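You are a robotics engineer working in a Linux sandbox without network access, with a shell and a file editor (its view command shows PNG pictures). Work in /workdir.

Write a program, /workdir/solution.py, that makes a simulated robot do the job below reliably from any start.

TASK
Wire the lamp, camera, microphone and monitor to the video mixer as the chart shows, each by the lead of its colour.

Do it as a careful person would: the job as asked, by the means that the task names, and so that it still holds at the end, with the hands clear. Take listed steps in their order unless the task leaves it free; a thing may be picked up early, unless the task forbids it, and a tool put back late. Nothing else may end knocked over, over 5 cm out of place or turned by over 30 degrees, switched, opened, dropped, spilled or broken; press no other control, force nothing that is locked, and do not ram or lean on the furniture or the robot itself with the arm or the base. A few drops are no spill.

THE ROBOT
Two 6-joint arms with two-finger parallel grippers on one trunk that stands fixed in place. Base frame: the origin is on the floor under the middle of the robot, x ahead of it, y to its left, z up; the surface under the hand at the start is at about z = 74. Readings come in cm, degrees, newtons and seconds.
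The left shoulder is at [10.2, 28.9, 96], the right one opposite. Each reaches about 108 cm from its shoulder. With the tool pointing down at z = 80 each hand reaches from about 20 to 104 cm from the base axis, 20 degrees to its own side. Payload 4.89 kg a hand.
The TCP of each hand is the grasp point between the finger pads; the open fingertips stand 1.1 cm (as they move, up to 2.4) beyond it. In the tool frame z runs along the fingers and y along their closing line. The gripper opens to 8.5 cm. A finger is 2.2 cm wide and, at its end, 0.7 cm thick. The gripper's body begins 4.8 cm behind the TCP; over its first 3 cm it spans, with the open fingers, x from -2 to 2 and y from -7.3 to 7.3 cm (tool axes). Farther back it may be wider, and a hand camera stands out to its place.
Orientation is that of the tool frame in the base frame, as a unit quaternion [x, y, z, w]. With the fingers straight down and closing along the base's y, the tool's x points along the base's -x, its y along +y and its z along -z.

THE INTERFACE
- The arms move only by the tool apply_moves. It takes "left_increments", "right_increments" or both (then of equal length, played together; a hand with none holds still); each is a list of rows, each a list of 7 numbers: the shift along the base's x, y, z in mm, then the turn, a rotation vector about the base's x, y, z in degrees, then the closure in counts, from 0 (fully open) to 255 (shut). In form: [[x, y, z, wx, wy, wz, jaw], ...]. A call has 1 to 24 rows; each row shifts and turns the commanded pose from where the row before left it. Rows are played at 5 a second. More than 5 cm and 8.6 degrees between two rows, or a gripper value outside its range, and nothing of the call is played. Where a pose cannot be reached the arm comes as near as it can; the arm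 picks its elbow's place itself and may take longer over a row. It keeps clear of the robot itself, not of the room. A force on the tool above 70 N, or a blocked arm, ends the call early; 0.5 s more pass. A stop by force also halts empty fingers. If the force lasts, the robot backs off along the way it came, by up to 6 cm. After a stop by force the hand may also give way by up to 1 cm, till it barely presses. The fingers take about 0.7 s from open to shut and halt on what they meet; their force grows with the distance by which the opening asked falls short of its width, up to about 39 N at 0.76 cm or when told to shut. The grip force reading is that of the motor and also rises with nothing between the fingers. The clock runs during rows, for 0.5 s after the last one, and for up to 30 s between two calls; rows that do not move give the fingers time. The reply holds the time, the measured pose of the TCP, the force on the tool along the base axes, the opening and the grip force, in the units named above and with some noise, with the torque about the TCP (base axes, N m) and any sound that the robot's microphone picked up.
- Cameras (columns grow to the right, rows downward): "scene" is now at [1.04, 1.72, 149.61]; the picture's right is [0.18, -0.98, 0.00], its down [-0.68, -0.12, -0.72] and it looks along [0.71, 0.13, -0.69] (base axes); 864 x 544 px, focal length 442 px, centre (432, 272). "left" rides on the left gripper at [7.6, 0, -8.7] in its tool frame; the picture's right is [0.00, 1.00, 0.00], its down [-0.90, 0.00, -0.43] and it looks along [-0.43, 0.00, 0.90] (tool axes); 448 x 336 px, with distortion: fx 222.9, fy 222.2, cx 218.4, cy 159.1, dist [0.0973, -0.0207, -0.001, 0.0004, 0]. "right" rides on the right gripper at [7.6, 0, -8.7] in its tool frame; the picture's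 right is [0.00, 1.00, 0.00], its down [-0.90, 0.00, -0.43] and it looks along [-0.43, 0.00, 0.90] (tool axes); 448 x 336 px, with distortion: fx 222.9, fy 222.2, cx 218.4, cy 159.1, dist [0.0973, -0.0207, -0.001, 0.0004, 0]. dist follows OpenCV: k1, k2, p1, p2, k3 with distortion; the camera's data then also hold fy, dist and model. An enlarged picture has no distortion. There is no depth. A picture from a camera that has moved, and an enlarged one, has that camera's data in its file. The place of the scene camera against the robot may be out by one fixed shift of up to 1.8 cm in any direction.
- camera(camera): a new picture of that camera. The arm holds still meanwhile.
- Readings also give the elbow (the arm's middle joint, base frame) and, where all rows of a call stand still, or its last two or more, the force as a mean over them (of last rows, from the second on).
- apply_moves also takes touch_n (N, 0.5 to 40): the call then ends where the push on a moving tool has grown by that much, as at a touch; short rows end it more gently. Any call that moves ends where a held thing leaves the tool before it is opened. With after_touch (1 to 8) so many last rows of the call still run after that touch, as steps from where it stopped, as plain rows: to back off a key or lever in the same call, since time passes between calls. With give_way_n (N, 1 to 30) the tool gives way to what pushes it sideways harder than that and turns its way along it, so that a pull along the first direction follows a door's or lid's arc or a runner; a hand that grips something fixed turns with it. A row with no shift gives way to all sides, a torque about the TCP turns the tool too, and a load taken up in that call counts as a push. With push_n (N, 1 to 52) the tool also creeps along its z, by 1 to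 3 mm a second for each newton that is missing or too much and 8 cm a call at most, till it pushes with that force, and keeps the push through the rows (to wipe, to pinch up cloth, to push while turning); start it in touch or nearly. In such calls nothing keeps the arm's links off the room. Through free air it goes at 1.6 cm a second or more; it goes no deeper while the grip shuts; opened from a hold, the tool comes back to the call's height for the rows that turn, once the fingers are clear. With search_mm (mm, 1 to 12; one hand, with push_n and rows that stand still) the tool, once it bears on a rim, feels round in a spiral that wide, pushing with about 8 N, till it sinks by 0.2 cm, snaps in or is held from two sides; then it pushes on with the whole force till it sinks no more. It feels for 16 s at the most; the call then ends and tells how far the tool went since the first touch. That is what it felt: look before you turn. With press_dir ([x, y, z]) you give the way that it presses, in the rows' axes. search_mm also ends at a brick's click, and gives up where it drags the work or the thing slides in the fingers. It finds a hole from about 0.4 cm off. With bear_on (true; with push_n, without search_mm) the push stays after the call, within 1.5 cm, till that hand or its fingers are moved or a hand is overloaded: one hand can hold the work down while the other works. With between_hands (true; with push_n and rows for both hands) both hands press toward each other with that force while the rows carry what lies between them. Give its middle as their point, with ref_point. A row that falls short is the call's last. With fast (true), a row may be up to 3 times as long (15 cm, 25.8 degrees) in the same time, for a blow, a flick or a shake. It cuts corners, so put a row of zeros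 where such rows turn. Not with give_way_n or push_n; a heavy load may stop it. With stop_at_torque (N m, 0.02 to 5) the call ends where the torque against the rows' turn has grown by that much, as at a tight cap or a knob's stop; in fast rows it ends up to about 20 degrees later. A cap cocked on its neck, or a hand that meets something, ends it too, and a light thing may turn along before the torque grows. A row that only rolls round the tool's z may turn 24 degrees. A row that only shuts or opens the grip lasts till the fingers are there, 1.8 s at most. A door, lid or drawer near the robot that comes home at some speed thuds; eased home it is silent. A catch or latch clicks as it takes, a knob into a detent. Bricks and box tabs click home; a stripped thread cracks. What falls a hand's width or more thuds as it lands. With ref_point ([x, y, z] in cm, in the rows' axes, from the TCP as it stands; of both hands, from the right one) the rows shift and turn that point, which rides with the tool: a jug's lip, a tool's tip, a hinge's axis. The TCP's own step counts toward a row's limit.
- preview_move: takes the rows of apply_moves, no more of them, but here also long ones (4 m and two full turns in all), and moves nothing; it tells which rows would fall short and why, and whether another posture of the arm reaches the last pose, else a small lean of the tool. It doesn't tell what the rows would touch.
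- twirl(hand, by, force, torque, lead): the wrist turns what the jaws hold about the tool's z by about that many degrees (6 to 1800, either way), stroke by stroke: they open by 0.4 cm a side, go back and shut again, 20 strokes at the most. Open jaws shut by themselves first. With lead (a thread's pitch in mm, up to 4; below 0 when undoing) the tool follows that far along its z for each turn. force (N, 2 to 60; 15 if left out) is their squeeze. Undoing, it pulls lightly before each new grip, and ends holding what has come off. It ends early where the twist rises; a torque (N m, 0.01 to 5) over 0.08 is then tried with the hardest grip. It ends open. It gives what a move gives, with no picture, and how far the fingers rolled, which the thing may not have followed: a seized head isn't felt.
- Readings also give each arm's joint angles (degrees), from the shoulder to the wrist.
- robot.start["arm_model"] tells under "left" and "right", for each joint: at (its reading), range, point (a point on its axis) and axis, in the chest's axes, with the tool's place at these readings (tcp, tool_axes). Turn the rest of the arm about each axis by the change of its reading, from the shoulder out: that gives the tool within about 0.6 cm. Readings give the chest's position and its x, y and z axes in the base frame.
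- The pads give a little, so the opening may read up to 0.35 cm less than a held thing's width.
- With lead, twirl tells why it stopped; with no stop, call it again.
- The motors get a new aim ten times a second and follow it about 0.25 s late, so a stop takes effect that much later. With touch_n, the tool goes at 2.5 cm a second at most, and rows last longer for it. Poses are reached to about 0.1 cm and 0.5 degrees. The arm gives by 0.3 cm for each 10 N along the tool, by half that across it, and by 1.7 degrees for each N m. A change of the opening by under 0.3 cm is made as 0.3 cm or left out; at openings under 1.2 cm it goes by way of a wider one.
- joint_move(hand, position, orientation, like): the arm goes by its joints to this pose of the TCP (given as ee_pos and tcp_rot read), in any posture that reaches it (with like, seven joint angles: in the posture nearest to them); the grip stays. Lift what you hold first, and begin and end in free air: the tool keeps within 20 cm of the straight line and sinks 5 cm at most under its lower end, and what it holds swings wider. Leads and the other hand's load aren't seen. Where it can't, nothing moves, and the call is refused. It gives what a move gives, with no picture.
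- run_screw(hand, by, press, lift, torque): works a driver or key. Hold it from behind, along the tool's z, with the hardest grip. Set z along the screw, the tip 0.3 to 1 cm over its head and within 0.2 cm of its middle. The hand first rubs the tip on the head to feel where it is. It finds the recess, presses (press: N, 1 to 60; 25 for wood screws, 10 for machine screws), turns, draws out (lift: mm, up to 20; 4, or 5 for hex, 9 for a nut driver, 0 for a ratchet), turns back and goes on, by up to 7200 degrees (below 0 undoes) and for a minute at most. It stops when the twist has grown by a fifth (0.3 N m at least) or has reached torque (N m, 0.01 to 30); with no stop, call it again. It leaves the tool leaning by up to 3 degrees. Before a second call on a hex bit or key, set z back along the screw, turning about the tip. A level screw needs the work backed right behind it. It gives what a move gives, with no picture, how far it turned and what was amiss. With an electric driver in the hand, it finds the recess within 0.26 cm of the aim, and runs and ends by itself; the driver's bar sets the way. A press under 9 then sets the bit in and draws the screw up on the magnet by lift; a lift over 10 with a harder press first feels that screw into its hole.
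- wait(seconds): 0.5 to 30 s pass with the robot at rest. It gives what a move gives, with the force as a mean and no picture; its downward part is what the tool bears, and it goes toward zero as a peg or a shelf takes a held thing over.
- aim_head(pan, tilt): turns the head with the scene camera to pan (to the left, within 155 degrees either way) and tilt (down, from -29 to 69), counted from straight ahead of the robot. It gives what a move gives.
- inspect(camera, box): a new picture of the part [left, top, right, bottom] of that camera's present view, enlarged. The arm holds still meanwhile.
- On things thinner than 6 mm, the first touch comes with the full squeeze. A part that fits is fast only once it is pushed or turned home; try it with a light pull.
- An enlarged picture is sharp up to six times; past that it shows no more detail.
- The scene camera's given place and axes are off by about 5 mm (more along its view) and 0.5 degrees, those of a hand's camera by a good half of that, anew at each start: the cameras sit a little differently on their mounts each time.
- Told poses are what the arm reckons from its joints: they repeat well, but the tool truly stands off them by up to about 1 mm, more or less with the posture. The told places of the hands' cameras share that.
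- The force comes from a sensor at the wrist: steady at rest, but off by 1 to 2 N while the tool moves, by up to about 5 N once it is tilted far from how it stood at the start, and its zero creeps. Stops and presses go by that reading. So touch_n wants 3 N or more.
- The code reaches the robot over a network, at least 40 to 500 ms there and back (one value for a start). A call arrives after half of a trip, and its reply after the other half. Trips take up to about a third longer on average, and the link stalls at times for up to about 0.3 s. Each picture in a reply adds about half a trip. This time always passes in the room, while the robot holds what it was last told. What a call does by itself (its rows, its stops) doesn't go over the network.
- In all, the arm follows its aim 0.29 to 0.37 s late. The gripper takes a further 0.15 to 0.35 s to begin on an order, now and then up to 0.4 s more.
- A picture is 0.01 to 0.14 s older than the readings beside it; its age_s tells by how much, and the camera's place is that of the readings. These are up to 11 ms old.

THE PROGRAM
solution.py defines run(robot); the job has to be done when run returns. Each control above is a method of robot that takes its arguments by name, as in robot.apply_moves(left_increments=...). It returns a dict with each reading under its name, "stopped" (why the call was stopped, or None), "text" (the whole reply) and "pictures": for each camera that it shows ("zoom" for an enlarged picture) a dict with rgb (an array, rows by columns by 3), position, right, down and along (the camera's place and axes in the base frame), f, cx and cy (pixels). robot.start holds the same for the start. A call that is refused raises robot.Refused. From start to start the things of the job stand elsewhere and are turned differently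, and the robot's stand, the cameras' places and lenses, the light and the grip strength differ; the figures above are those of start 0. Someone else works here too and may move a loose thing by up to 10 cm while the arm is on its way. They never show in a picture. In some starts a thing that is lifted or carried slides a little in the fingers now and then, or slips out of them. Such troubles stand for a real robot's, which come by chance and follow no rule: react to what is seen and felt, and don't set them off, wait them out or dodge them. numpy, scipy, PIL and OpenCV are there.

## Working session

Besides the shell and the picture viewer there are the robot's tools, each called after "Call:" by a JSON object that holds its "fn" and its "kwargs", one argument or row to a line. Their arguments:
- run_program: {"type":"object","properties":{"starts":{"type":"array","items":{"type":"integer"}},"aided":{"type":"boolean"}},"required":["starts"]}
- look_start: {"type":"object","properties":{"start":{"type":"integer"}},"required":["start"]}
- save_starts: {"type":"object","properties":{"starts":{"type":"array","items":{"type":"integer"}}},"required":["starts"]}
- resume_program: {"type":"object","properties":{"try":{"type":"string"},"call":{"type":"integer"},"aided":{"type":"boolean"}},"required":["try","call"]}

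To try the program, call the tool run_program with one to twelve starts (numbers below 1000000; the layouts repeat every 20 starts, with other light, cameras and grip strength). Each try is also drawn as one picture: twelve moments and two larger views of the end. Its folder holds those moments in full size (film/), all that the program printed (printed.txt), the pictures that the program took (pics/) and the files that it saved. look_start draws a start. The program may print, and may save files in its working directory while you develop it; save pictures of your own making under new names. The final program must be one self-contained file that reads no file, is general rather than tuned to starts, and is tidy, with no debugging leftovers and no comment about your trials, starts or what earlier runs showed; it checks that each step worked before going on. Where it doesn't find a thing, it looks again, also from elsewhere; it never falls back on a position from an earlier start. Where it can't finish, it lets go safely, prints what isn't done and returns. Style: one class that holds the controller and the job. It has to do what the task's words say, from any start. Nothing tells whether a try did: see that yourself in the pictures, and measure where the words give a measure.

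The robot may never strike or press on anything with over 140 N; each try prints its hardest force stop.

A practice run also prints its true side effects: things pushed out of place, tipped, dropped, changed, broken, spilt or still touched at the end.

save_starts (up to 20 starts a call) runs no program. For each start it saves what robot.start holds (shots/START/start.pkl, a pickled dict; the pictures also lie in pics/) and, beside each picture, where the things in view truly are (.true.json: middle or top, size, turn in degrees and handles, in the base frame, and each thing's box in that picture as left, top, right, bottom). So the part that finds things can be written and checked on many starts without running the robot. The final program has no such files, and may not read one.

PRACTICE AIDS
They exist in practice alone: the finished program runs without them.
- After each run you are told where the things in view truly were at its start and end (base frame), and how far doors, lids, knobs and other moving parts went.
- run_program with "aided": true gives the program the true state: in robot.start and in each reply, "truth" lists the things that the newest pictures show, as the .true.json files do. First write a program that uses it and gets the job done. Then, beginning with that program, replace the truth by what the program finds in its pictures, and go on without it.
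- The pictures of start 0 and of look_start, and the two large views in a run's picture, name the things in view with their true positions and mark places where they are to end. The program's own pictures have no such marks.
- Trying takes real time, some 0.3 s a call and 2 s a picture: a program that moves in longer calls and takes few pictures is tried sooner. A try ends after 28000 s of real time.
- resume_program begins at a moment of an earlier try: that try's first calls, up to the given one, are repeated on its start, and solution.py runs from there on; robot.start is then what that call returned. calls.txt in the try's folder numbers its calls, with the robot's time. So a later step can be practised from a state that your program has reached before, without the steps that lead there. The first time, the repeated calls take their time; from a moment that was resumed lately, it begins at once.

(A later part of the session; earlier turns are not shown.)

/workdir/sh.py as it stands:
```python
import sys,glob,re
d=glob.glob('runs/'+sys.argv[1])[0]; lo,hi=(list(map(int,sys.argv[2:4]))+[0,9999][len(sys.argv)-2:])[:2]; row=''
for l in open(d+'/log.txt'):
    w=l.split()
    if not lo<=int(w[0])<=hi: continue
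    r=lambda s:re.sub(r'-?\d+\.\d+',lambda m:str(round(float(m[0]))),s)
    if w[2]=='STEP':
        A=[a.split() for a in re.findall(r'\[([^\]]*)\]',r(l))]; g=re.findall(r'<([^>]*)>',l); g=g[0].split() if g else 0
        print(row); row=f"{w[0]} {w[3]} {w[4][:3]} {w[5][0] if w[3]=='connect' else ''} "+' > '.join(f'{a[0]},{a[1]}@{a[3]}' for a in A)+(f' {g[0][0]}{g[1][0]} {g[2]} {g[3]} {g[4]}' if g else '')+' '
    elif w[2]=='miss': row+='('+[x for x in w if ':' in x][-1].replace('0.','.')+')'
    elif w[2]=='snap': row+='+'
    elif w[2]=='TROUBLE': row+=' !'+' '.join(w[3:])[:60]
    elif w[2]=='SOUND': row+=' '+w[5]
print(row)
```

Call:
{"fn": "run_program", "kwargs": {
  "starts": [446,448,451,452,454,455,458,459,447,440,444,457]
}}

```text
start 446: the program ran to its end; ended at 862 s after 475 calls; force stops 0; side effects: none; picture: runs/046_start446/film.png
truly, at the start (base frame, cm): red lead middle [72.4, 28.3, 74.5]; red plug middle [67.3, 30.0, 74.6], turned -93.0 degrees; red plug middle [66.6, 16.0, 74.6], turned -93.0 degrees; blue lead middle [70.1, 11.9, 74.5]; blue plug middle [66.0, 24.5, 74.6], turned -123.0 degrees; blue plug middle [58.4, 12.8, 74.6], turned -123.0 degrees; yellow lead middle [75.3, 4.6, 74.3]; yellow plug middle [64.6, -1.9, 74.6], turned -93.0 degrees; yellow plug middle [65.2, 12.1, 74.6], turned -93.0 degrees; green lead middle [70.6, -23.7, 74.3]; green plug middle [63.0, -31.2, 74.6], turned -73.0 degrees; green plug middle [59.0, -17.8, 74.6], turned -73.0 degrees; video lamp middle [80.1, 36.9, 84.2], turned -87.0 degrees; video camera middle [79.6, 23.6, 82.0], turned -87.0 degrees; desk microphone middle [79.3, -11.6, 84.0], turned -91.0 degrees; red tape gun middle [72.4, 60.4, 76.9], turned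 10.0 degrees
truly, at the end (base frame, cm): red lead middle [74.2, 25.3, 79.5]; red plug middle [73.1, 36.6, 77.0], turned 93.0 degrees; red plug middle [78.8, 13.2, 80.3], turned -89.0 degrees; blue lead middle [74.0, 11.8, 79.7]; blue plug middle [72.0, 23.2, 77.0], turned 94.0 degrees; blue plug middle [78.9, 9.2, 80.4], turned -89.0 degrees; yellow lead middle [75.1, -3.3, 82.1]; yellow plug middle [72.5, -11.5, 77.0], turned 89.0 degrees; yellow plug middle [79.1, 1.2, 80.1], turned -89.0 degrees; green lead middle [75.5, -14.2, 81.4]; green plug middle [73.9, -24.7, 77.0], turned 91.0 degrees; green plug middle [79.2, -2.8, 80.3], turned -89.0 degrees; brown carton right bottom flap middle [61.5, 81.5, 74.6], turned to -0.0 degrees (shut 90.0, open 0.0)
truly, parts that move: brown carton right bottom flap turns from 90 (shut) to 0 (open) degrees: -0 at the start, -0 to -0 on the way, -0 at the end
All four leads are plugged in.

start 448: the program ran to its end; ended at 856 s after 523 calls; force stops 0; side effects: none; picture: runs/046_start448/film.png
truly, at the start (base frame, cm): red lead middle [71.4, 40.7, 74.3]; red plug middle [64.4, 50.9, 74.6], turned -111.0 degrees; red plug middle [59.4, 37.8, 74.6], turned -111.0 degrees; blue lead middle [71.6, 5.5, 74.3]; blue plug middle [62.8, 14.1, 74.6], turned -100.0 degrees; blue plug middle [60.3, 0.3, 74.6], turned -100.0 degrees; yellow lead middle [75.9, 1.9, 74.4]; yellow plug middle [68.1, -8.0, 74.6], turned -72.0 degrees; yellow plug middle [63.7, 5.2, 74.6], turned -73.0 degrees; green lead middle [71.4, -16.2, 74.3]; green plug middle [64.1, -26.2, 74.6], turned -70.0 degrees; green plug middle [59.4, -13.0, 74.6], turned -70.0 degrees; field monitor middle [85.3, -19.9,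 83.0], turned -88.0 degrees; desk microphone middle [81.5, -7.0, 84.0], turned -90.0 degrees; video camera middle [82.0, 28.5, 82.0], turned -87.0 degrees; video mixer middle [84.6, 10.1, 76.4], turned -89.0 degrees
truly, at the end (base frame, cm): red lead middle [78.0, 28.5, 81.5]; red plug middle [79.2, 41.6, 77.0], turned 91.0 degrees; red plug middle [81.6, 18.0, 80.3], turned -89.0 degrees; blue lead middle [78.5, 21.2, 83.0]; blue plug middle [74.4, 28.1, 77.0], turned 93.0 degrees; blue plug middle [81.7, 14.0, 80.3], turned -89.0 degrees; yellow lead middle [74.4, 3.6, 81.9]; yellow plug middle [81.8, 6.0, 80.1], turned -89.0 degrees; yellow plug middle [74.6, -7.0, 77.0], turned 89.0 degrees; green lead middle [79.0, -8.3, 80.7]; green plug middle [78.4, -20.1, 76.9], turned 92.0 degrees; green plug middle [81.9, 2.0, 80.4], turned -90.0 degrees
truly, parts that move: brown carton right wall turns from 90 (shut) to 0 (open) degrees: 2 at the start, 2 to 2 on the way, 2 at the end
Setback with the MONITOR lead: the plug did not go in
All four leads are plugged in.

start 451: the program ran to its end; ended at 864 s after 450 calls; force stops 0; side effects: none; picture: runs/046_start451/film.png
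truly, at the start (base frame, cm): red lead middle [75.7, 36.3, 74.3]; red plug middle [71.9, 45.9, 74.6], turned -117.0 degrees; red plug middle [65.5, 33.4, 74.6], turned -117.0 degrees; blue lead middle [68.6, 23.7, 74.3]; blue plug middle [58.7, 32.7, 74.6], turned -91.0 degrees; blue plug middle [58.5, 18.7, 74.6], turned -91.0 degrees; yellow lead middle [75.1, -15.3, 75.0]; yellow plug middle [65.3, -23.6, 74.6], turned -120.0 degrees; yellow plug middle [72.3, -11.5, 74.6], turned -120.0 degrees; green lead middle [73.0, -24.1, 74.3]; green plug middle [68.0, -30.7, 74.6], turned -70.0 degrees; green plug middle [63.1, -17.6, 74.6], turned -70.0 degrees; video lamp middle [83.3, 36.6, 84.2], turned -94.0 degrees; video camera middle [83.2, 23.8, 82.0], turned -89.0 degrees; field monitor middle [80.7, -24.5, 83.0], turned -86.0 degrees; desk microphone middle [83.3, -11.7, 84.0], turned -91.0 degrees
truly, at the end (base frame, cm): red lead middle [76.3, 24.7, 82.2]; red plug middle [76.2, 37.1, 76.9], turned 86.0 degrees; red plug middle [79.6, 13.5, 80.3], turned -90.0 degrees; blue lead middle [74.9, 19.7, 79.9]; blue plug middle [75.6, 23.6, 77.0], turned 91.0 degrees; blue plug middle [79.6, 9.5, 80.4], turned -89.0 degrees; yellow lead middle [75.6, -4.0, 78.3]; yellow plug middle [76.5, -11.6, 77.0], turned 89.0 degrees; yellow plug middle [79.6, 1.5, 80.1], turned -90.0 degrees; green lead middle [76.1, -13.6, 81.7]; green plug middle [73.6, -24.9, 76.9], turned 92.0 degrees; green plug middle [79.6, -2.5, 80.4], turned -90.0 degrees; brown carton right bottom flap middle [61.5, 81.5, 74.6], turned to -0.0 degrees (shut 90.0, open 0.0)
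truly, parts that move: brown carton right bottom flap turns from 90 (shut) to 0 (open) degrees: -0 at the start, -0 to -0 on the way, -0 at the end; brown carton right wall turns from 90 (shut) to 0 (open) degrees: 2 at the start, 2 to 2 on the way, 2 at the end
Setback with the MIC lead: stopped in row 2 (right hand): the held thing left the tool; the commanded pose is now the measured one
All four leads are plugged in.

start 452: the program ran to its end; ended at 844 s after 456 calls; force stops 0; side effects: none; picture: runs/046_start452/film.png
truly, at the start (base frame, cm): red lead middle [72.3, 39.6, 74.3]; red plug middle [65.4, 49.9, 74.6], turned -112.0 degrees; red plug middle [60.2, 36.9, 74.6], turned -112.0 degrees; blue lead middle [74.1, 19.6, 74.6]; blue plug middle [71.1, 26.0, 74.6], turned -110.0 degrees; blue plug middle [66.4, 12.8, 74.6], turned -110.0 degrees; yellow lead middle [73.2, -3.3, 74.3]; yellow plug middle [61.2, -6.8, 74.6], turned -107.0 degrees; yellow plug middle [65.4, 6.5, 74.6], turned -107.0 degrees; green lead middle [67.6, -18.7, 74.3]; green plug middle [60.3, -28.6, 74.6], turned -71.0 degrees; green plug middle [55.7, -15.4, 74.6], turned -71.0 degrees; video lamp middle [79.4, 41.6, 84.3], turned -86.0 degrees; video camera middle [81.8, 28.4, 82.0], turned -92.0 degrees; field monitor middle [81.8, -20.7, 83.0], turned -97.0 degrees; desk microphone middle [84.2, -6.9, 84.0], turned -89.0 degrees
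truly, at the end (base frame, cm): red lead middle [74.0, 27.0, 79.0]; red plug middle [72.2, 41.1, 77.0], turned 95.0 degrees; red plug middle [78.4, 17.9, 80.3], turned -90.0 degrees; blue lead middle [59.1, 29.2, 75.4]; blue plug middle [49.0, 27.5, 65.0], turned -125.0 degrees; blue plug middle [74.2, 28.6, 77.0], turned 89.0 degrees; yellow lead middle [74.7, -4.6, 78.8]; yellow plug middle [78.5, 5.9, 80.1], turned -90.0 degrees; yellow plug middle [77.3, -7.0, 77.0], turned 91.0 degrees; green lead middle [74.6, -8.8, 79.3]; green plug middle [74.8, -19.8, 77.0], turned 82.0 degrees; green plug middle [78.5, 1.9, 80.4], turned -91.0 degrees
truly, parts that move: brown carton right bottom flap turns from 90 (shut) to 0 (open) degrees: -0 at the start, -0 to -0 on the way, -0 at the end
Not plugged in: CAMERA lead at the mixer

start 454: the program ran to its end; ended at 774 s after 455 calls; force stops 0; side effects: none; picture: runs/046_start454/film.png
truly, at the start (base frame, cm): red lead middle [72.0, 41.3, 74.3]; red plug middle [59.8, 43.8, 74.6], turned -67.0 degrees; red plug middle [65.3, 30.9, 74.6], turned -67.0 degrees; blue lead middle [73.7, 15.3, 74.4]; blue plug middle [68.3, 21.4, 74.6], turned -88.0 degrees; blue plug middle [68.9, 7.4, 74.6], turned -88.0 degrees; yellow lead middle [74.2, -5.7, 74.4]; yellow plug middle [65.5, -14.3, 74.6], turned -102.0 degrees; yellow plug middle [68.3, -0.6, 74.6], turned -102.0 degrees; green lead middle [76.7, -27.0, 74.3]; green plug middle [65.8, -32.8, 74.6], turned -96.0 degrees; green plug middle [67.3, -18.9, 74.6], turned -96.0 degrees; field monitor middle [82.0, -24.7, 83.1], turned -92.0 degrees; desk microphone middle [85.7, -11.3, 84.0], turned -91.0 degrees; video camera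 middle [79.6, 23.6, 82.0], turned -86.0 degrees; video lamp middle [83.2, 37.2, 84.3], turned -85.0 degrees
truly, at the end (base frame, cm): red lead middle [76.4, 27.5, 81.1]; red plug middle [79.6, 13.5, 80.3], turned -90.0 degrees; red plug middle [76.1, 36.5, 77.0], turned 96.0 degrees; blue lead middle [74.4, 15.0, 81.5]; blue plug middle [72.1, 23.1, 77.0], turned 94.0 degrees; blue plug middle [79.6, 9.5, 80.4], turned -90.0 degrees; yellow lead middle [75.3, -8.8, 79.8]; yellow plug middle [79.6, 1.5, 80.1], turned -90.0 degrees; yellow plug middle [78.9, -11.2, 77.0], turned 89.0 degrees; green lead middle [76.3, -12.5, 80.7]; green plug middle [75.8, -24.4, 77.0], turned 87.0 degrees; green plug middle [79.6, -2.5, 80.4], turned -90.0 degrees; brown carton right bottom flap middle [61.5, 81.5, 74.6], turned to -0.0 degrees (shut 90.0, open 0.0)
truly, parts that move: brown carton right bottom flap turns from 90 (shut) to 0 (open) degrees: -0 at the start, -0 to -0 on the way, -0 at the end
Setback with the MONITOR lead: the plug did not go in
All four leads are plugged in.

start 455: the program ran to its end; ended at 1024 s after 531 calls; force stops 0; side effects: none; picture: runs/046_start455/film.png
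truly, at the start (base frame, cm): red lead middle [79.8, 37.7, 74.3]; red plug middle [73.1, 48.2, 74.6], turned -113.0 degrees; red plug middle [67.6, 35.3, 74.6], turned -113.0 degrees; blue lead middle [78.4, 5.6, 74.3]; blue plug middle [72.5, 16.5, 74.6], turned -117.0 degrees; blue plug middle [66.2, 4.0, 74.6], turned -117.0 degrees; yellow lead middle [85.0, -0.4, 74.3]; yellow plug middle [75.7, -8.8, 74.7], turned -81.0 degrees; yellow plug middle [73.7, 5.0, 74.6], turned -82.0 degrees; green lead middle [77.9, -10.9, 74.3]; green plug middle [73.2, -22.3, 74.6], turned -57.0 degrees; green plug middle [65.5, -10.6, 74.6], turned -57.0 degrees; video lamp middle [88.8, 41.9, 84.3], turned -89.0 degrees; video camera middle [89.1, 28.6, 82.1], turned -90.0 degrees; field monitor middle [89.2, -21.0, 83.0], turned -98.0 degrees
truly, at the end (base frame, cm): red lead middle [83.3, 29.6, 81.1]; red plug middle [81.7, 41.8, 77.0], turned 91.0 degrees; red plug middle [85.3, 20.4, 80.3], turned -106.0 degrees; blue lead middle [82.8, 20.5, 83.1]; blue plug middle [81.4, 28.6, 77.0], turned 91.0 degrees; blue plug middle [84.1, 16.5, 80.4], turned -106.0 degrees; yellow lead middle [78.4, 2.6, 79.3]; yellow plug middle [85.3, -5.9, 77.0], turned 88.0 degrees; yellow plug middle [82.0, 8.8, 80.1], turned 164.0 degrees; green lead middle [82.2, -6.6, 82.1]; green plug middle [82.2, -19.9, 77.0], turned 80.0 degrees; green plug middle [80.8, 4.9, 80.4], turned -107.0 degrees
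truly, parts that move: brown carton right wall turns from 90 (shut) to 0 (open) degrees: 2 at the start, 2 to 2 on the way, 2 at the end
Setback with the LAMP lead: stopped in row 2 (right hand): the held thing left the tool; the commanded pose is now the measured one
All four leads are plugged in.

start 458: the program ran to its end; ended at 585 s after 352 calls; force stops 0; side effects: none; picture: runs/046_start458/film.png
truly, at the start (base frame, cm): red lead middle [68.5, 41.6, 74.3]; red plug middle [57.8, 47.8, 74.6], turned -86.0 degrees; red plug middle [58.9, 33.8, 74.6], turned -86.0 degrees; blue lead middle [68.8, 7.6, 74.4]; blue plug middle [58.3, 10.5, 74.6], turned -80.0 degrees; blue plug middle [60.7, -3.3, 74.6], turned -80.0 degrees; yellow lead middle [72.8, 0.9, 75.1]; yellow plug middle [69.1, -1.4, 74.6], turned -76.0 degrees; yellow plug middle [65.7, 12.2, 74.6], turned -76.0 degrees; green lead middle [67.0, -16.4, 74.3]; green plug middle [56.8, -23.3, 74.6], turned -91.0 degrees; green plug middle [56.9, -9.3, 74.6], turned -91.0 degrees; video lamp middle [82.2, 36.5, 84.2], turned -86.0 degrees; video camera middle [82.0, 24.0, 82.0], turned -90.0 degrees; field monitor middle [81.5, -25.6, 83.0], turned -97.0 degrees; desk microphone middle [83.3, -11.3, 84.0], turned -91.0 degrees
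truly, at the end (base frame, cm): red lead middle [73.5, 26.8, 80.2]; red plug middle [77.7, 13.0, 80.3], turned -89.0 degrees; red plug middle [75.1, 35.9, 77.1], turned 98.0 degrees; blue lead middle [70.4, 15.0, 77.7]; blue plug middle [77.7, 9.0, 80.4], turned -90.0 degrees; blue plug middle [74.4, 24.0, 77.0], turned 89.0 degrees; yellow lead middle [75.2, -5.3, 78.6]; yellow plug middle [76.5, -11.2, 77.0], turned 90.0 degrees; yellow plug middle [77.7, 1.0, 80.1], turned -89.0 degrees; green lead middle [76.3, -13.1, 82.9]; green plug middle [74.5, -24.7, 77.0], turned 83.0 degrees; green plug middle [77.7, -3.1, 80.4], turned -90.0 degrees; brown carton right bottom flap middle [61.5, 81.5, 74.6], turned to -0.0 degrees (shut 90.0, open 0.0)
truly, parts that move: brown carton right bottom flap turns from 90 (shut) to 0 (open) degrees: -0 at the start, -0 to -0 on the way, -0 at the end; brown carton back bottom flap turns from 90 (shut) to 0 (open) degrees: 0 at the start, 0 to 0 on the way, 0 at the end
All four leads are plugged in.

start 459: the program ran to its end; ended at 803 s after 435 calls; force stops 0; side effects: none; picture: runs/046_start459/film.png
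truly, at the start (base frame, cm): red lead middle [74.6, 37.8, 74.3]; red plug middle [66.4, 47.1, 74.6], turned -104.0 degrees; red plug middle [63.0, 33.5, 74.6], turned -104.0 degrees; blue lead middle [77.5, 15.3, 74.4]; blue plug middle [67.1, 19.8, 74.6], turned -76.0 degrees; blue plug middle [70.4, 6.2, 74.6], turned -76.0 degrees; yellow lead middle [75.4, 4.1, 74.3]; yellow plug middle [63.6, -0.2, 74.6], turned -104.0 degrees; yellow plug middle [66.9, 13.4, 74.6], turned -104.0 degrees; green lead middle [71.6, -17.4, 74.3]; green plug middle [63.3, -26.5, 74.6], turned -77.0 degrees; green plug middle [60.1, -12.9, 74.6], turned -77.0 degrees
truly, at the end (base frame, cm): red lead middle [80.7, 26.9, 81.9]; red plug middle [78.9, 37.7, 77.0], turned 84.0 degrees; red plug middle [84.6, 13.6, 80.3], turned -88.0 degrees; blue lead middle [79.3, 20.8, 79.5]; blue plug middle [84.7, 9.6, 80.4], turned -88.0 degrees; blue plug middle [80.3, 23.5, 76.9], turned 91.0 degrees; yellow lead middle [83.3, -2.7, 80.3]; yellow plug middle [83.5, -11.2, 77.0], turned -93.0 degrees; yellow plug middle [84.9, 1.6, 80.1], turned -88.0 degrees; green lead middle [84.0, -12.7, 81.0]; green plug middle [81.1, -24.6, 77.0], turned 91.0 degrees; green plug middle [85.0, -2.4, 80.3], turned -89.0 degrees
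truly, parts that move: brown carton right bottom flap turns from 90 (shut) to 0 (open) degrees: -0 at the start, -0 to -0 on the way, -0 at the end
Setback with the MIC lead: the plug did not go in
Setback with the MIC lead: the yellow plug does not show clearly
All four leads are plugged in.

start 447: the program ran to its end; ended at 1505 s after 851 calls; force stops 0; side effects: none; picture: runs/046_start447/film.png
truly, at the start (base frame, cm): red lead middle [72.8, 25.1, 74.4]; red plug middle [67.6, 36.1, 74.6], turned -119.0 degrees; red plug middle [60.3, 24.2, 74.6], turned -120.0 degrees; blue lead middle [74.4, 22.4, 74.3]; blue plug middle [64.6, 30.3, 74.6], turned -96.0 degrees; blue plug middle [63.8, 16.3, 74.6], turned -95.0 degrees; yellow lead middle [78.5, -7.9, 74.3]; yellow plug middle [68.3, -15.2, 74.6], turned -89.0 degrees; yellow plug middle [67.9, -1.2, 74.6], turned -89.0 degrees; green lead middle [64.9, -31.4, 74.3]; green plug middle [54.9, -38.7, 74.6], turned -88.0 degrees; green plug middle [54.5, -24.7, 74.6], turned -88.0 degrees; field monitor middle [81.5, -29.0, 83.0], turned -90.0 degrees; desk microphone middle [81.5, -17.1, 84.0], turned -90.0 degrees; video mixer middle [82.5, 0.5, 76.5], turned -90.0 degrees
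truly, at the end (base frame, cm): red lead middle [78.2, 17.4, 79.8]; red plug middle [76.5, 30.8, 77.0], turned 106.0 degrees; red plug middle [79.7, 8.5, 80.3], turned -89.0 degrees; blue lead middle [76.0, 7.6, 78.2]; blue plug middle [78.7, 18.9, 77.0], turned 87.0 degrees; blue plug middle [79.7, 4.5, 80.4], turned -91.0 degrees; yellow lead middle [76.9, -8.3, 80.2]; yellow plug middle [74.7, -17.0, 77.0], turned 90.0 degrees; yellow plug middle [79.7, -3.5, 80.1], turned -90.0 degrees; green lead middle [76.3, -18.0, 82.9]; green plug middle [74.1, -29.0, 76.9], turned 90.0 degrees; green plug middle [79.7, -7.5, 80.4], turned -90.0 degrees; brown carton right bottom flap middle [61.5, 76.5, 74.6], turned to -0.0 degrees (shut 90.0, open 0.0); brown carton back bottom flap middle [61.1, 80.0, 75.3], turned to 0.0 degrees (shut 90.0, open 0.0)
truly, parts that move: brown carton right bottom flap turns from 90 (shut) to 0 (open) degrees: -0 at the start, -0 to -0 on the way, -0 at the end; brown carton back bottom flap turns from 90 (shut) to 0 (open) degrees: 0 at the start, 0 to 0 on the way, 0 at the end; brown carton right wall turns from 90 (shut) to 0 (open) degrees: 2 at the start, 2 to 2 on the way, 2 at the end
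Setback with the MONITOR lead: the plug did not go in
Setback with the CAMERA lead: the plug did not go in
Setback with the MONITOR lead: the plug did not go in
Setback with the CAMERA lead: the plug did not go in
Setback with the CAMERA lead: the fingers closed to 2.39 cm on the blue plug
Setback with the CAMERA lead: the plug did not go in
Setback with the CAMERA lead: the fingers closed to 1.22 cm on the blue plug
All four leads are plugged in.

start 440: the program ran to its end; ended at 889 s after 443 calls; force stops 0; side effects: none; picture: runs/046_start440/film.png
truly, at the start (base frame, cm): red lead middle [85.6, 35.9, 74.4]; red plug middle [79.4, 46.6, 74.6], turned -107.0 degrees; red plug middle [72.9, 31.3, 74.6], turned -104.0 degrees; blue lead middle [85.8, 35.5, 74.3]; blue plug middle [73.9, 39.4, 74.6], turned -77.0 degrees; blue plug middle [78.1, 25.4, 74.6], turned -69.0 degrees; yellow lead middle [82.7, 13.1, 74.3]; yellow plug middle [72.9, 5.3, 74.6], turned -85.0 degrees; yellow plug middle [71.7, 19.2, 74.6], turned -85.0 degrees; green lead middle [78.7, -7.6, 74.3]; green plug middle [68.1, -13.9, 74.6], turned -94.0 degrees; green plug middle [69.0, 0.1, 74.6], turned -94.0 degrees; video camera middle [91.0, 29.1, 82.1], turned -87.0 degrees; field monitor middle [91.5, -19.0, 83.0], turned -90.0 degrees
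truly, at the end (base frame, cm): red lead middle [88.0, 29.8, 79.4]; red plug middle [91.8, 41.8, 77.0], turned 107.0 degrees; red plug middle [92.0, 18.4, 80.3], turned -96.0 degrees; blue lead middle [83.7, 23.8, 79.9]; blue plug middle [91.7, 14.4, 80.4], turned -96.0 degrees; blue plug middle [83.4, 28.6, 77.0], turned 97.0 degrees; yellow lead middle [86.9, 2.1, 79.6]; yellow plug middle [90.8, 6.4, 80.1], turned -97.0 degrees; yellow plug middle [84.7, -7.0, 77.0], turned 89.0 degrees; green lead middle [84.7, -10.6, 80.0]; green plug middle [84.4, -18.9, 77.0], turned 89.0 degrees; green plug middle [90.3, 2.4, 80.4], turned -98.0 degrees
truly, parts that move: brown carton right wall turns from 90 (shut) to 0 (open) degrees: 2 at the start, 2 to 2 on the way, 2 at the end; brown carton right bottom flap turns from 90 (shut) to 0 (open) degrees: -0 at the start, -0 to -0 on the way, -0 at the end
Setback with the LAMP lead: the red plug does not show clearly
All four leads are plugged in.

start 444: the program ran to its end; ended at 956 s after 564 calls; force stops 0; side effects: none; picture: runs/046_start444/film.png
truly, at the start (base frame, cm): red lead middle [72.8, 41.9, 74.3]; red plug middle [61.9, 47.8, 74.6], turned -84.0 degrees; red plug middle [63.4, 33.9, 74.6], turned -84.0 degrees; blue lead middle [76.8, 14.9, 74.3]; blue plug middle [66.7, 22.1, 74.6], turned -91.0 degrees; blue plug middle [66.5, 8.1, 74.6], turned -91.0 degrees; yellow lead middle [73.3, 2.9, 74.4]; yellow plug middle [66.6, 0.7, 74.6], turned -89.0 degrees; yellow plug middle [66.2, 14.7, 74.6], turned -89.0 degrees; green lead middle [75.5, -23.2, 74.5]; green plug middle [71.3, -28.4, 74.6], turned -88.0 degrees; green plug middle [70.8, -14.4, 74.6], turned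 -88.0 degrees; video lamp middle [85.4, 36.7, 84.2], turned -90.0 degrees; video camera middle [82.1, 23.5, 82.1], turned -87.0 degrees; red tape gun middle [72.4, 60.4, 76.9], turned 10.0 degrees; field monitor middle [81.5, -24.0, 83.0], turned -90.0 degrees
truly, at the end (base frame, cm): red lead middle [77.2, 25.1, 79.8]; red plug middle [78.3, 36.7, 77.0], turned 90.0 degrees; red plug middle [79.7, 13.5, 80.3], turned -90.0 degrees; blue lead middle [73.4, 18.4, 82.0]; blue plug middle [74.5, 23.2, 77.0], turned -88.0 degrees; blue plug middle [79.7, 9.5, 80.4], turned 90.0 degrees; yellow lead middle [76.2, -3.7, 80.7]; yellow plug middle [74.9, -11.1, 77.0], turned 86.0 degrees; yellow plug middle [79.6, 1.5, 80.1], turned -90.0 degrees; green lead middle [76.0, -11.2, 80.6]; green plug middle [74.4, -24.0, 77.0], turned 89.0 degrees; green plug middle [79.6, -2.5, 80.4], turned -90.0 degrees; brown carton right bottom flap middle [61.5, 81.5, 74.6], turned to -0.0 degrees (shut 90.0, open 0.0)
truly, parts that move: brown carton right bottom flap turns from 90 (shut) to 0 (open) degrees: -0 at the start, -0 to -0 on the way, -0 at the end; brown carton right wall turns from 90 (shut) to 0 (open) degrees: 2 at the start, 2 to 2 on the way, 2 at the end
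Setback with the MONITOR lead: a cable lies against the green plug
Setback with the MONITOR lead: a cable lies against the green plug
Setback with the MONITOR lead: a cable lies against the green plug
Setback with the MONITOR lead: a cable lies against the green plug
Setback with the MONITOR lead: stopped in row 2 (left hand): the held thing left the tool; the commanded pose is now the measured one
All four leads are plugged in.

start 457: the program ran to its end; ended at 536 s after 333 calls; force stops 0; side effects: none; picture: runs/046_start457/film.png
truly, at the start (base frame, cm): red lead middle [71.0, 24.1, 74.3]; red plug middle [60.0, 30.0, 74.6], turned -84.0 degrees; red plug middle [61.5, 16.0, 74.6], turned -84.0 degrees; blue lead middle [68.6, 12.5, 74.4]; blue plug middle [60.8, 22.1, 74.6], turned -107.0 degrees; blue plug middle [56.9, 8.7, 74.6], turned -106.0 degrees; yellow lead middle [72.4, -0.3, 74.4]; yellow plug middle [62.3, -1.1, 74.6], turned -107.0 degrees; yellow plug middle [66.4, 12.3, 74.6], turned -107.0 degrees; green lead middle [68.4, -31.3, 74.3]; green plug middle [56.1, -32.4, 74.6], turned -119.0 degrees; green plug middle [63.0, -20.2, 74.6], turned -119.0 degrees; field monitor middle [81.9, -24.3, 83.0], turned -91.0 degrees; desk microphone middle [83.3, -11.4, 84.0], turned -87.0 degrees; video camera middle [82.0, 24.0, 82.1], turned -90.0 degrees; video lamp middle [87.1, 38.3, 84.2], turned -69.0 degrees
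truly, at the end (base frame, cm): red lead middle [76.9, 25.1, 77.8]; red plug middle [80.5, 35.8, 77.0], turned 110.0 degrees; red plug middle [79.6, 13.5, 80.3], turned -89.0 degrees; blue lead middle [77.9, 14.6, 82.6]; blue plug middle [74.5, 23.9, 77.0], turned 92.0 degrees; blue plug middle [79.6, 9.5, 80.4], turned -90.0 degrees; yellow lead middle [72.4, -3.3, 77.9]; yellow plug middle [79.6, 1.5, 80.1], turned -90.0 degrees; yellow plug middle [76.5, -11.7, 77.0], turned 93.0 degrees; green lead middle [76.7, -10.5, 81.0]; green plug middle [74.8, -24.1, 77.0], turned 85.0 degrees; green plug middle [79.6, -2.5, 80.4], turned -91.0 degrees; brown carton right bottom flap middle [61.5, 81.5, 74.6], turned to -0.0 degrees (shut 90.0, open 0.0)
truly, parts that move: brown carton right bottom flap turns from 90 (shut) to 0 (open) degrees: -0 at the start, -0 to -0 on the way, -0 at the end
All four leads are plugged in.
```

```bash
cd /workdir && python sh.py 046_start452 | tail -70
```

```text
35 free MIC  65,7@162 rT -20 0.20 0 
68 free LAM  60,37@158 rT -20 0.20 35 
103 connect MIC F 56,7@185 rF 20 0.15 0 +
135 shift MON  60,-29@199 > 57,-11@-80 rT 0 0.20 0 
155 connect MON F 57,-11@106 rF 20 0.15 0 +
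185 shift CAM  71,26@160 > 61,22@20 lT 0 0.20 0 
205 connect CAM F 66,13@175 lF 20 0.15 0 +
236 tug CAM  53,28@5 > 70,23@5 
251 tug CAM  51,27@5 > 63,31@5 
265 tug CAM  56,29@-2 > 65,32@-2 
279 tug CAM  54,31@-1 > 67,25@-1 
293 tug CAM  58,30@2 > 69,26@2 
307 connect LAM F 65,52@136 lF 12 0.15 0 +
336 connect MON T 55,-16@164 rT 34 0.15 0 +
370 shift MIC  61,-7@154 > 58,10@-80 rT 0 0.20 0 
390 connect LAM T 54,36@104 lT 34 0.15 0 +
422 connect MIC T 59,8@101 lT 34 0.15 0 +
```

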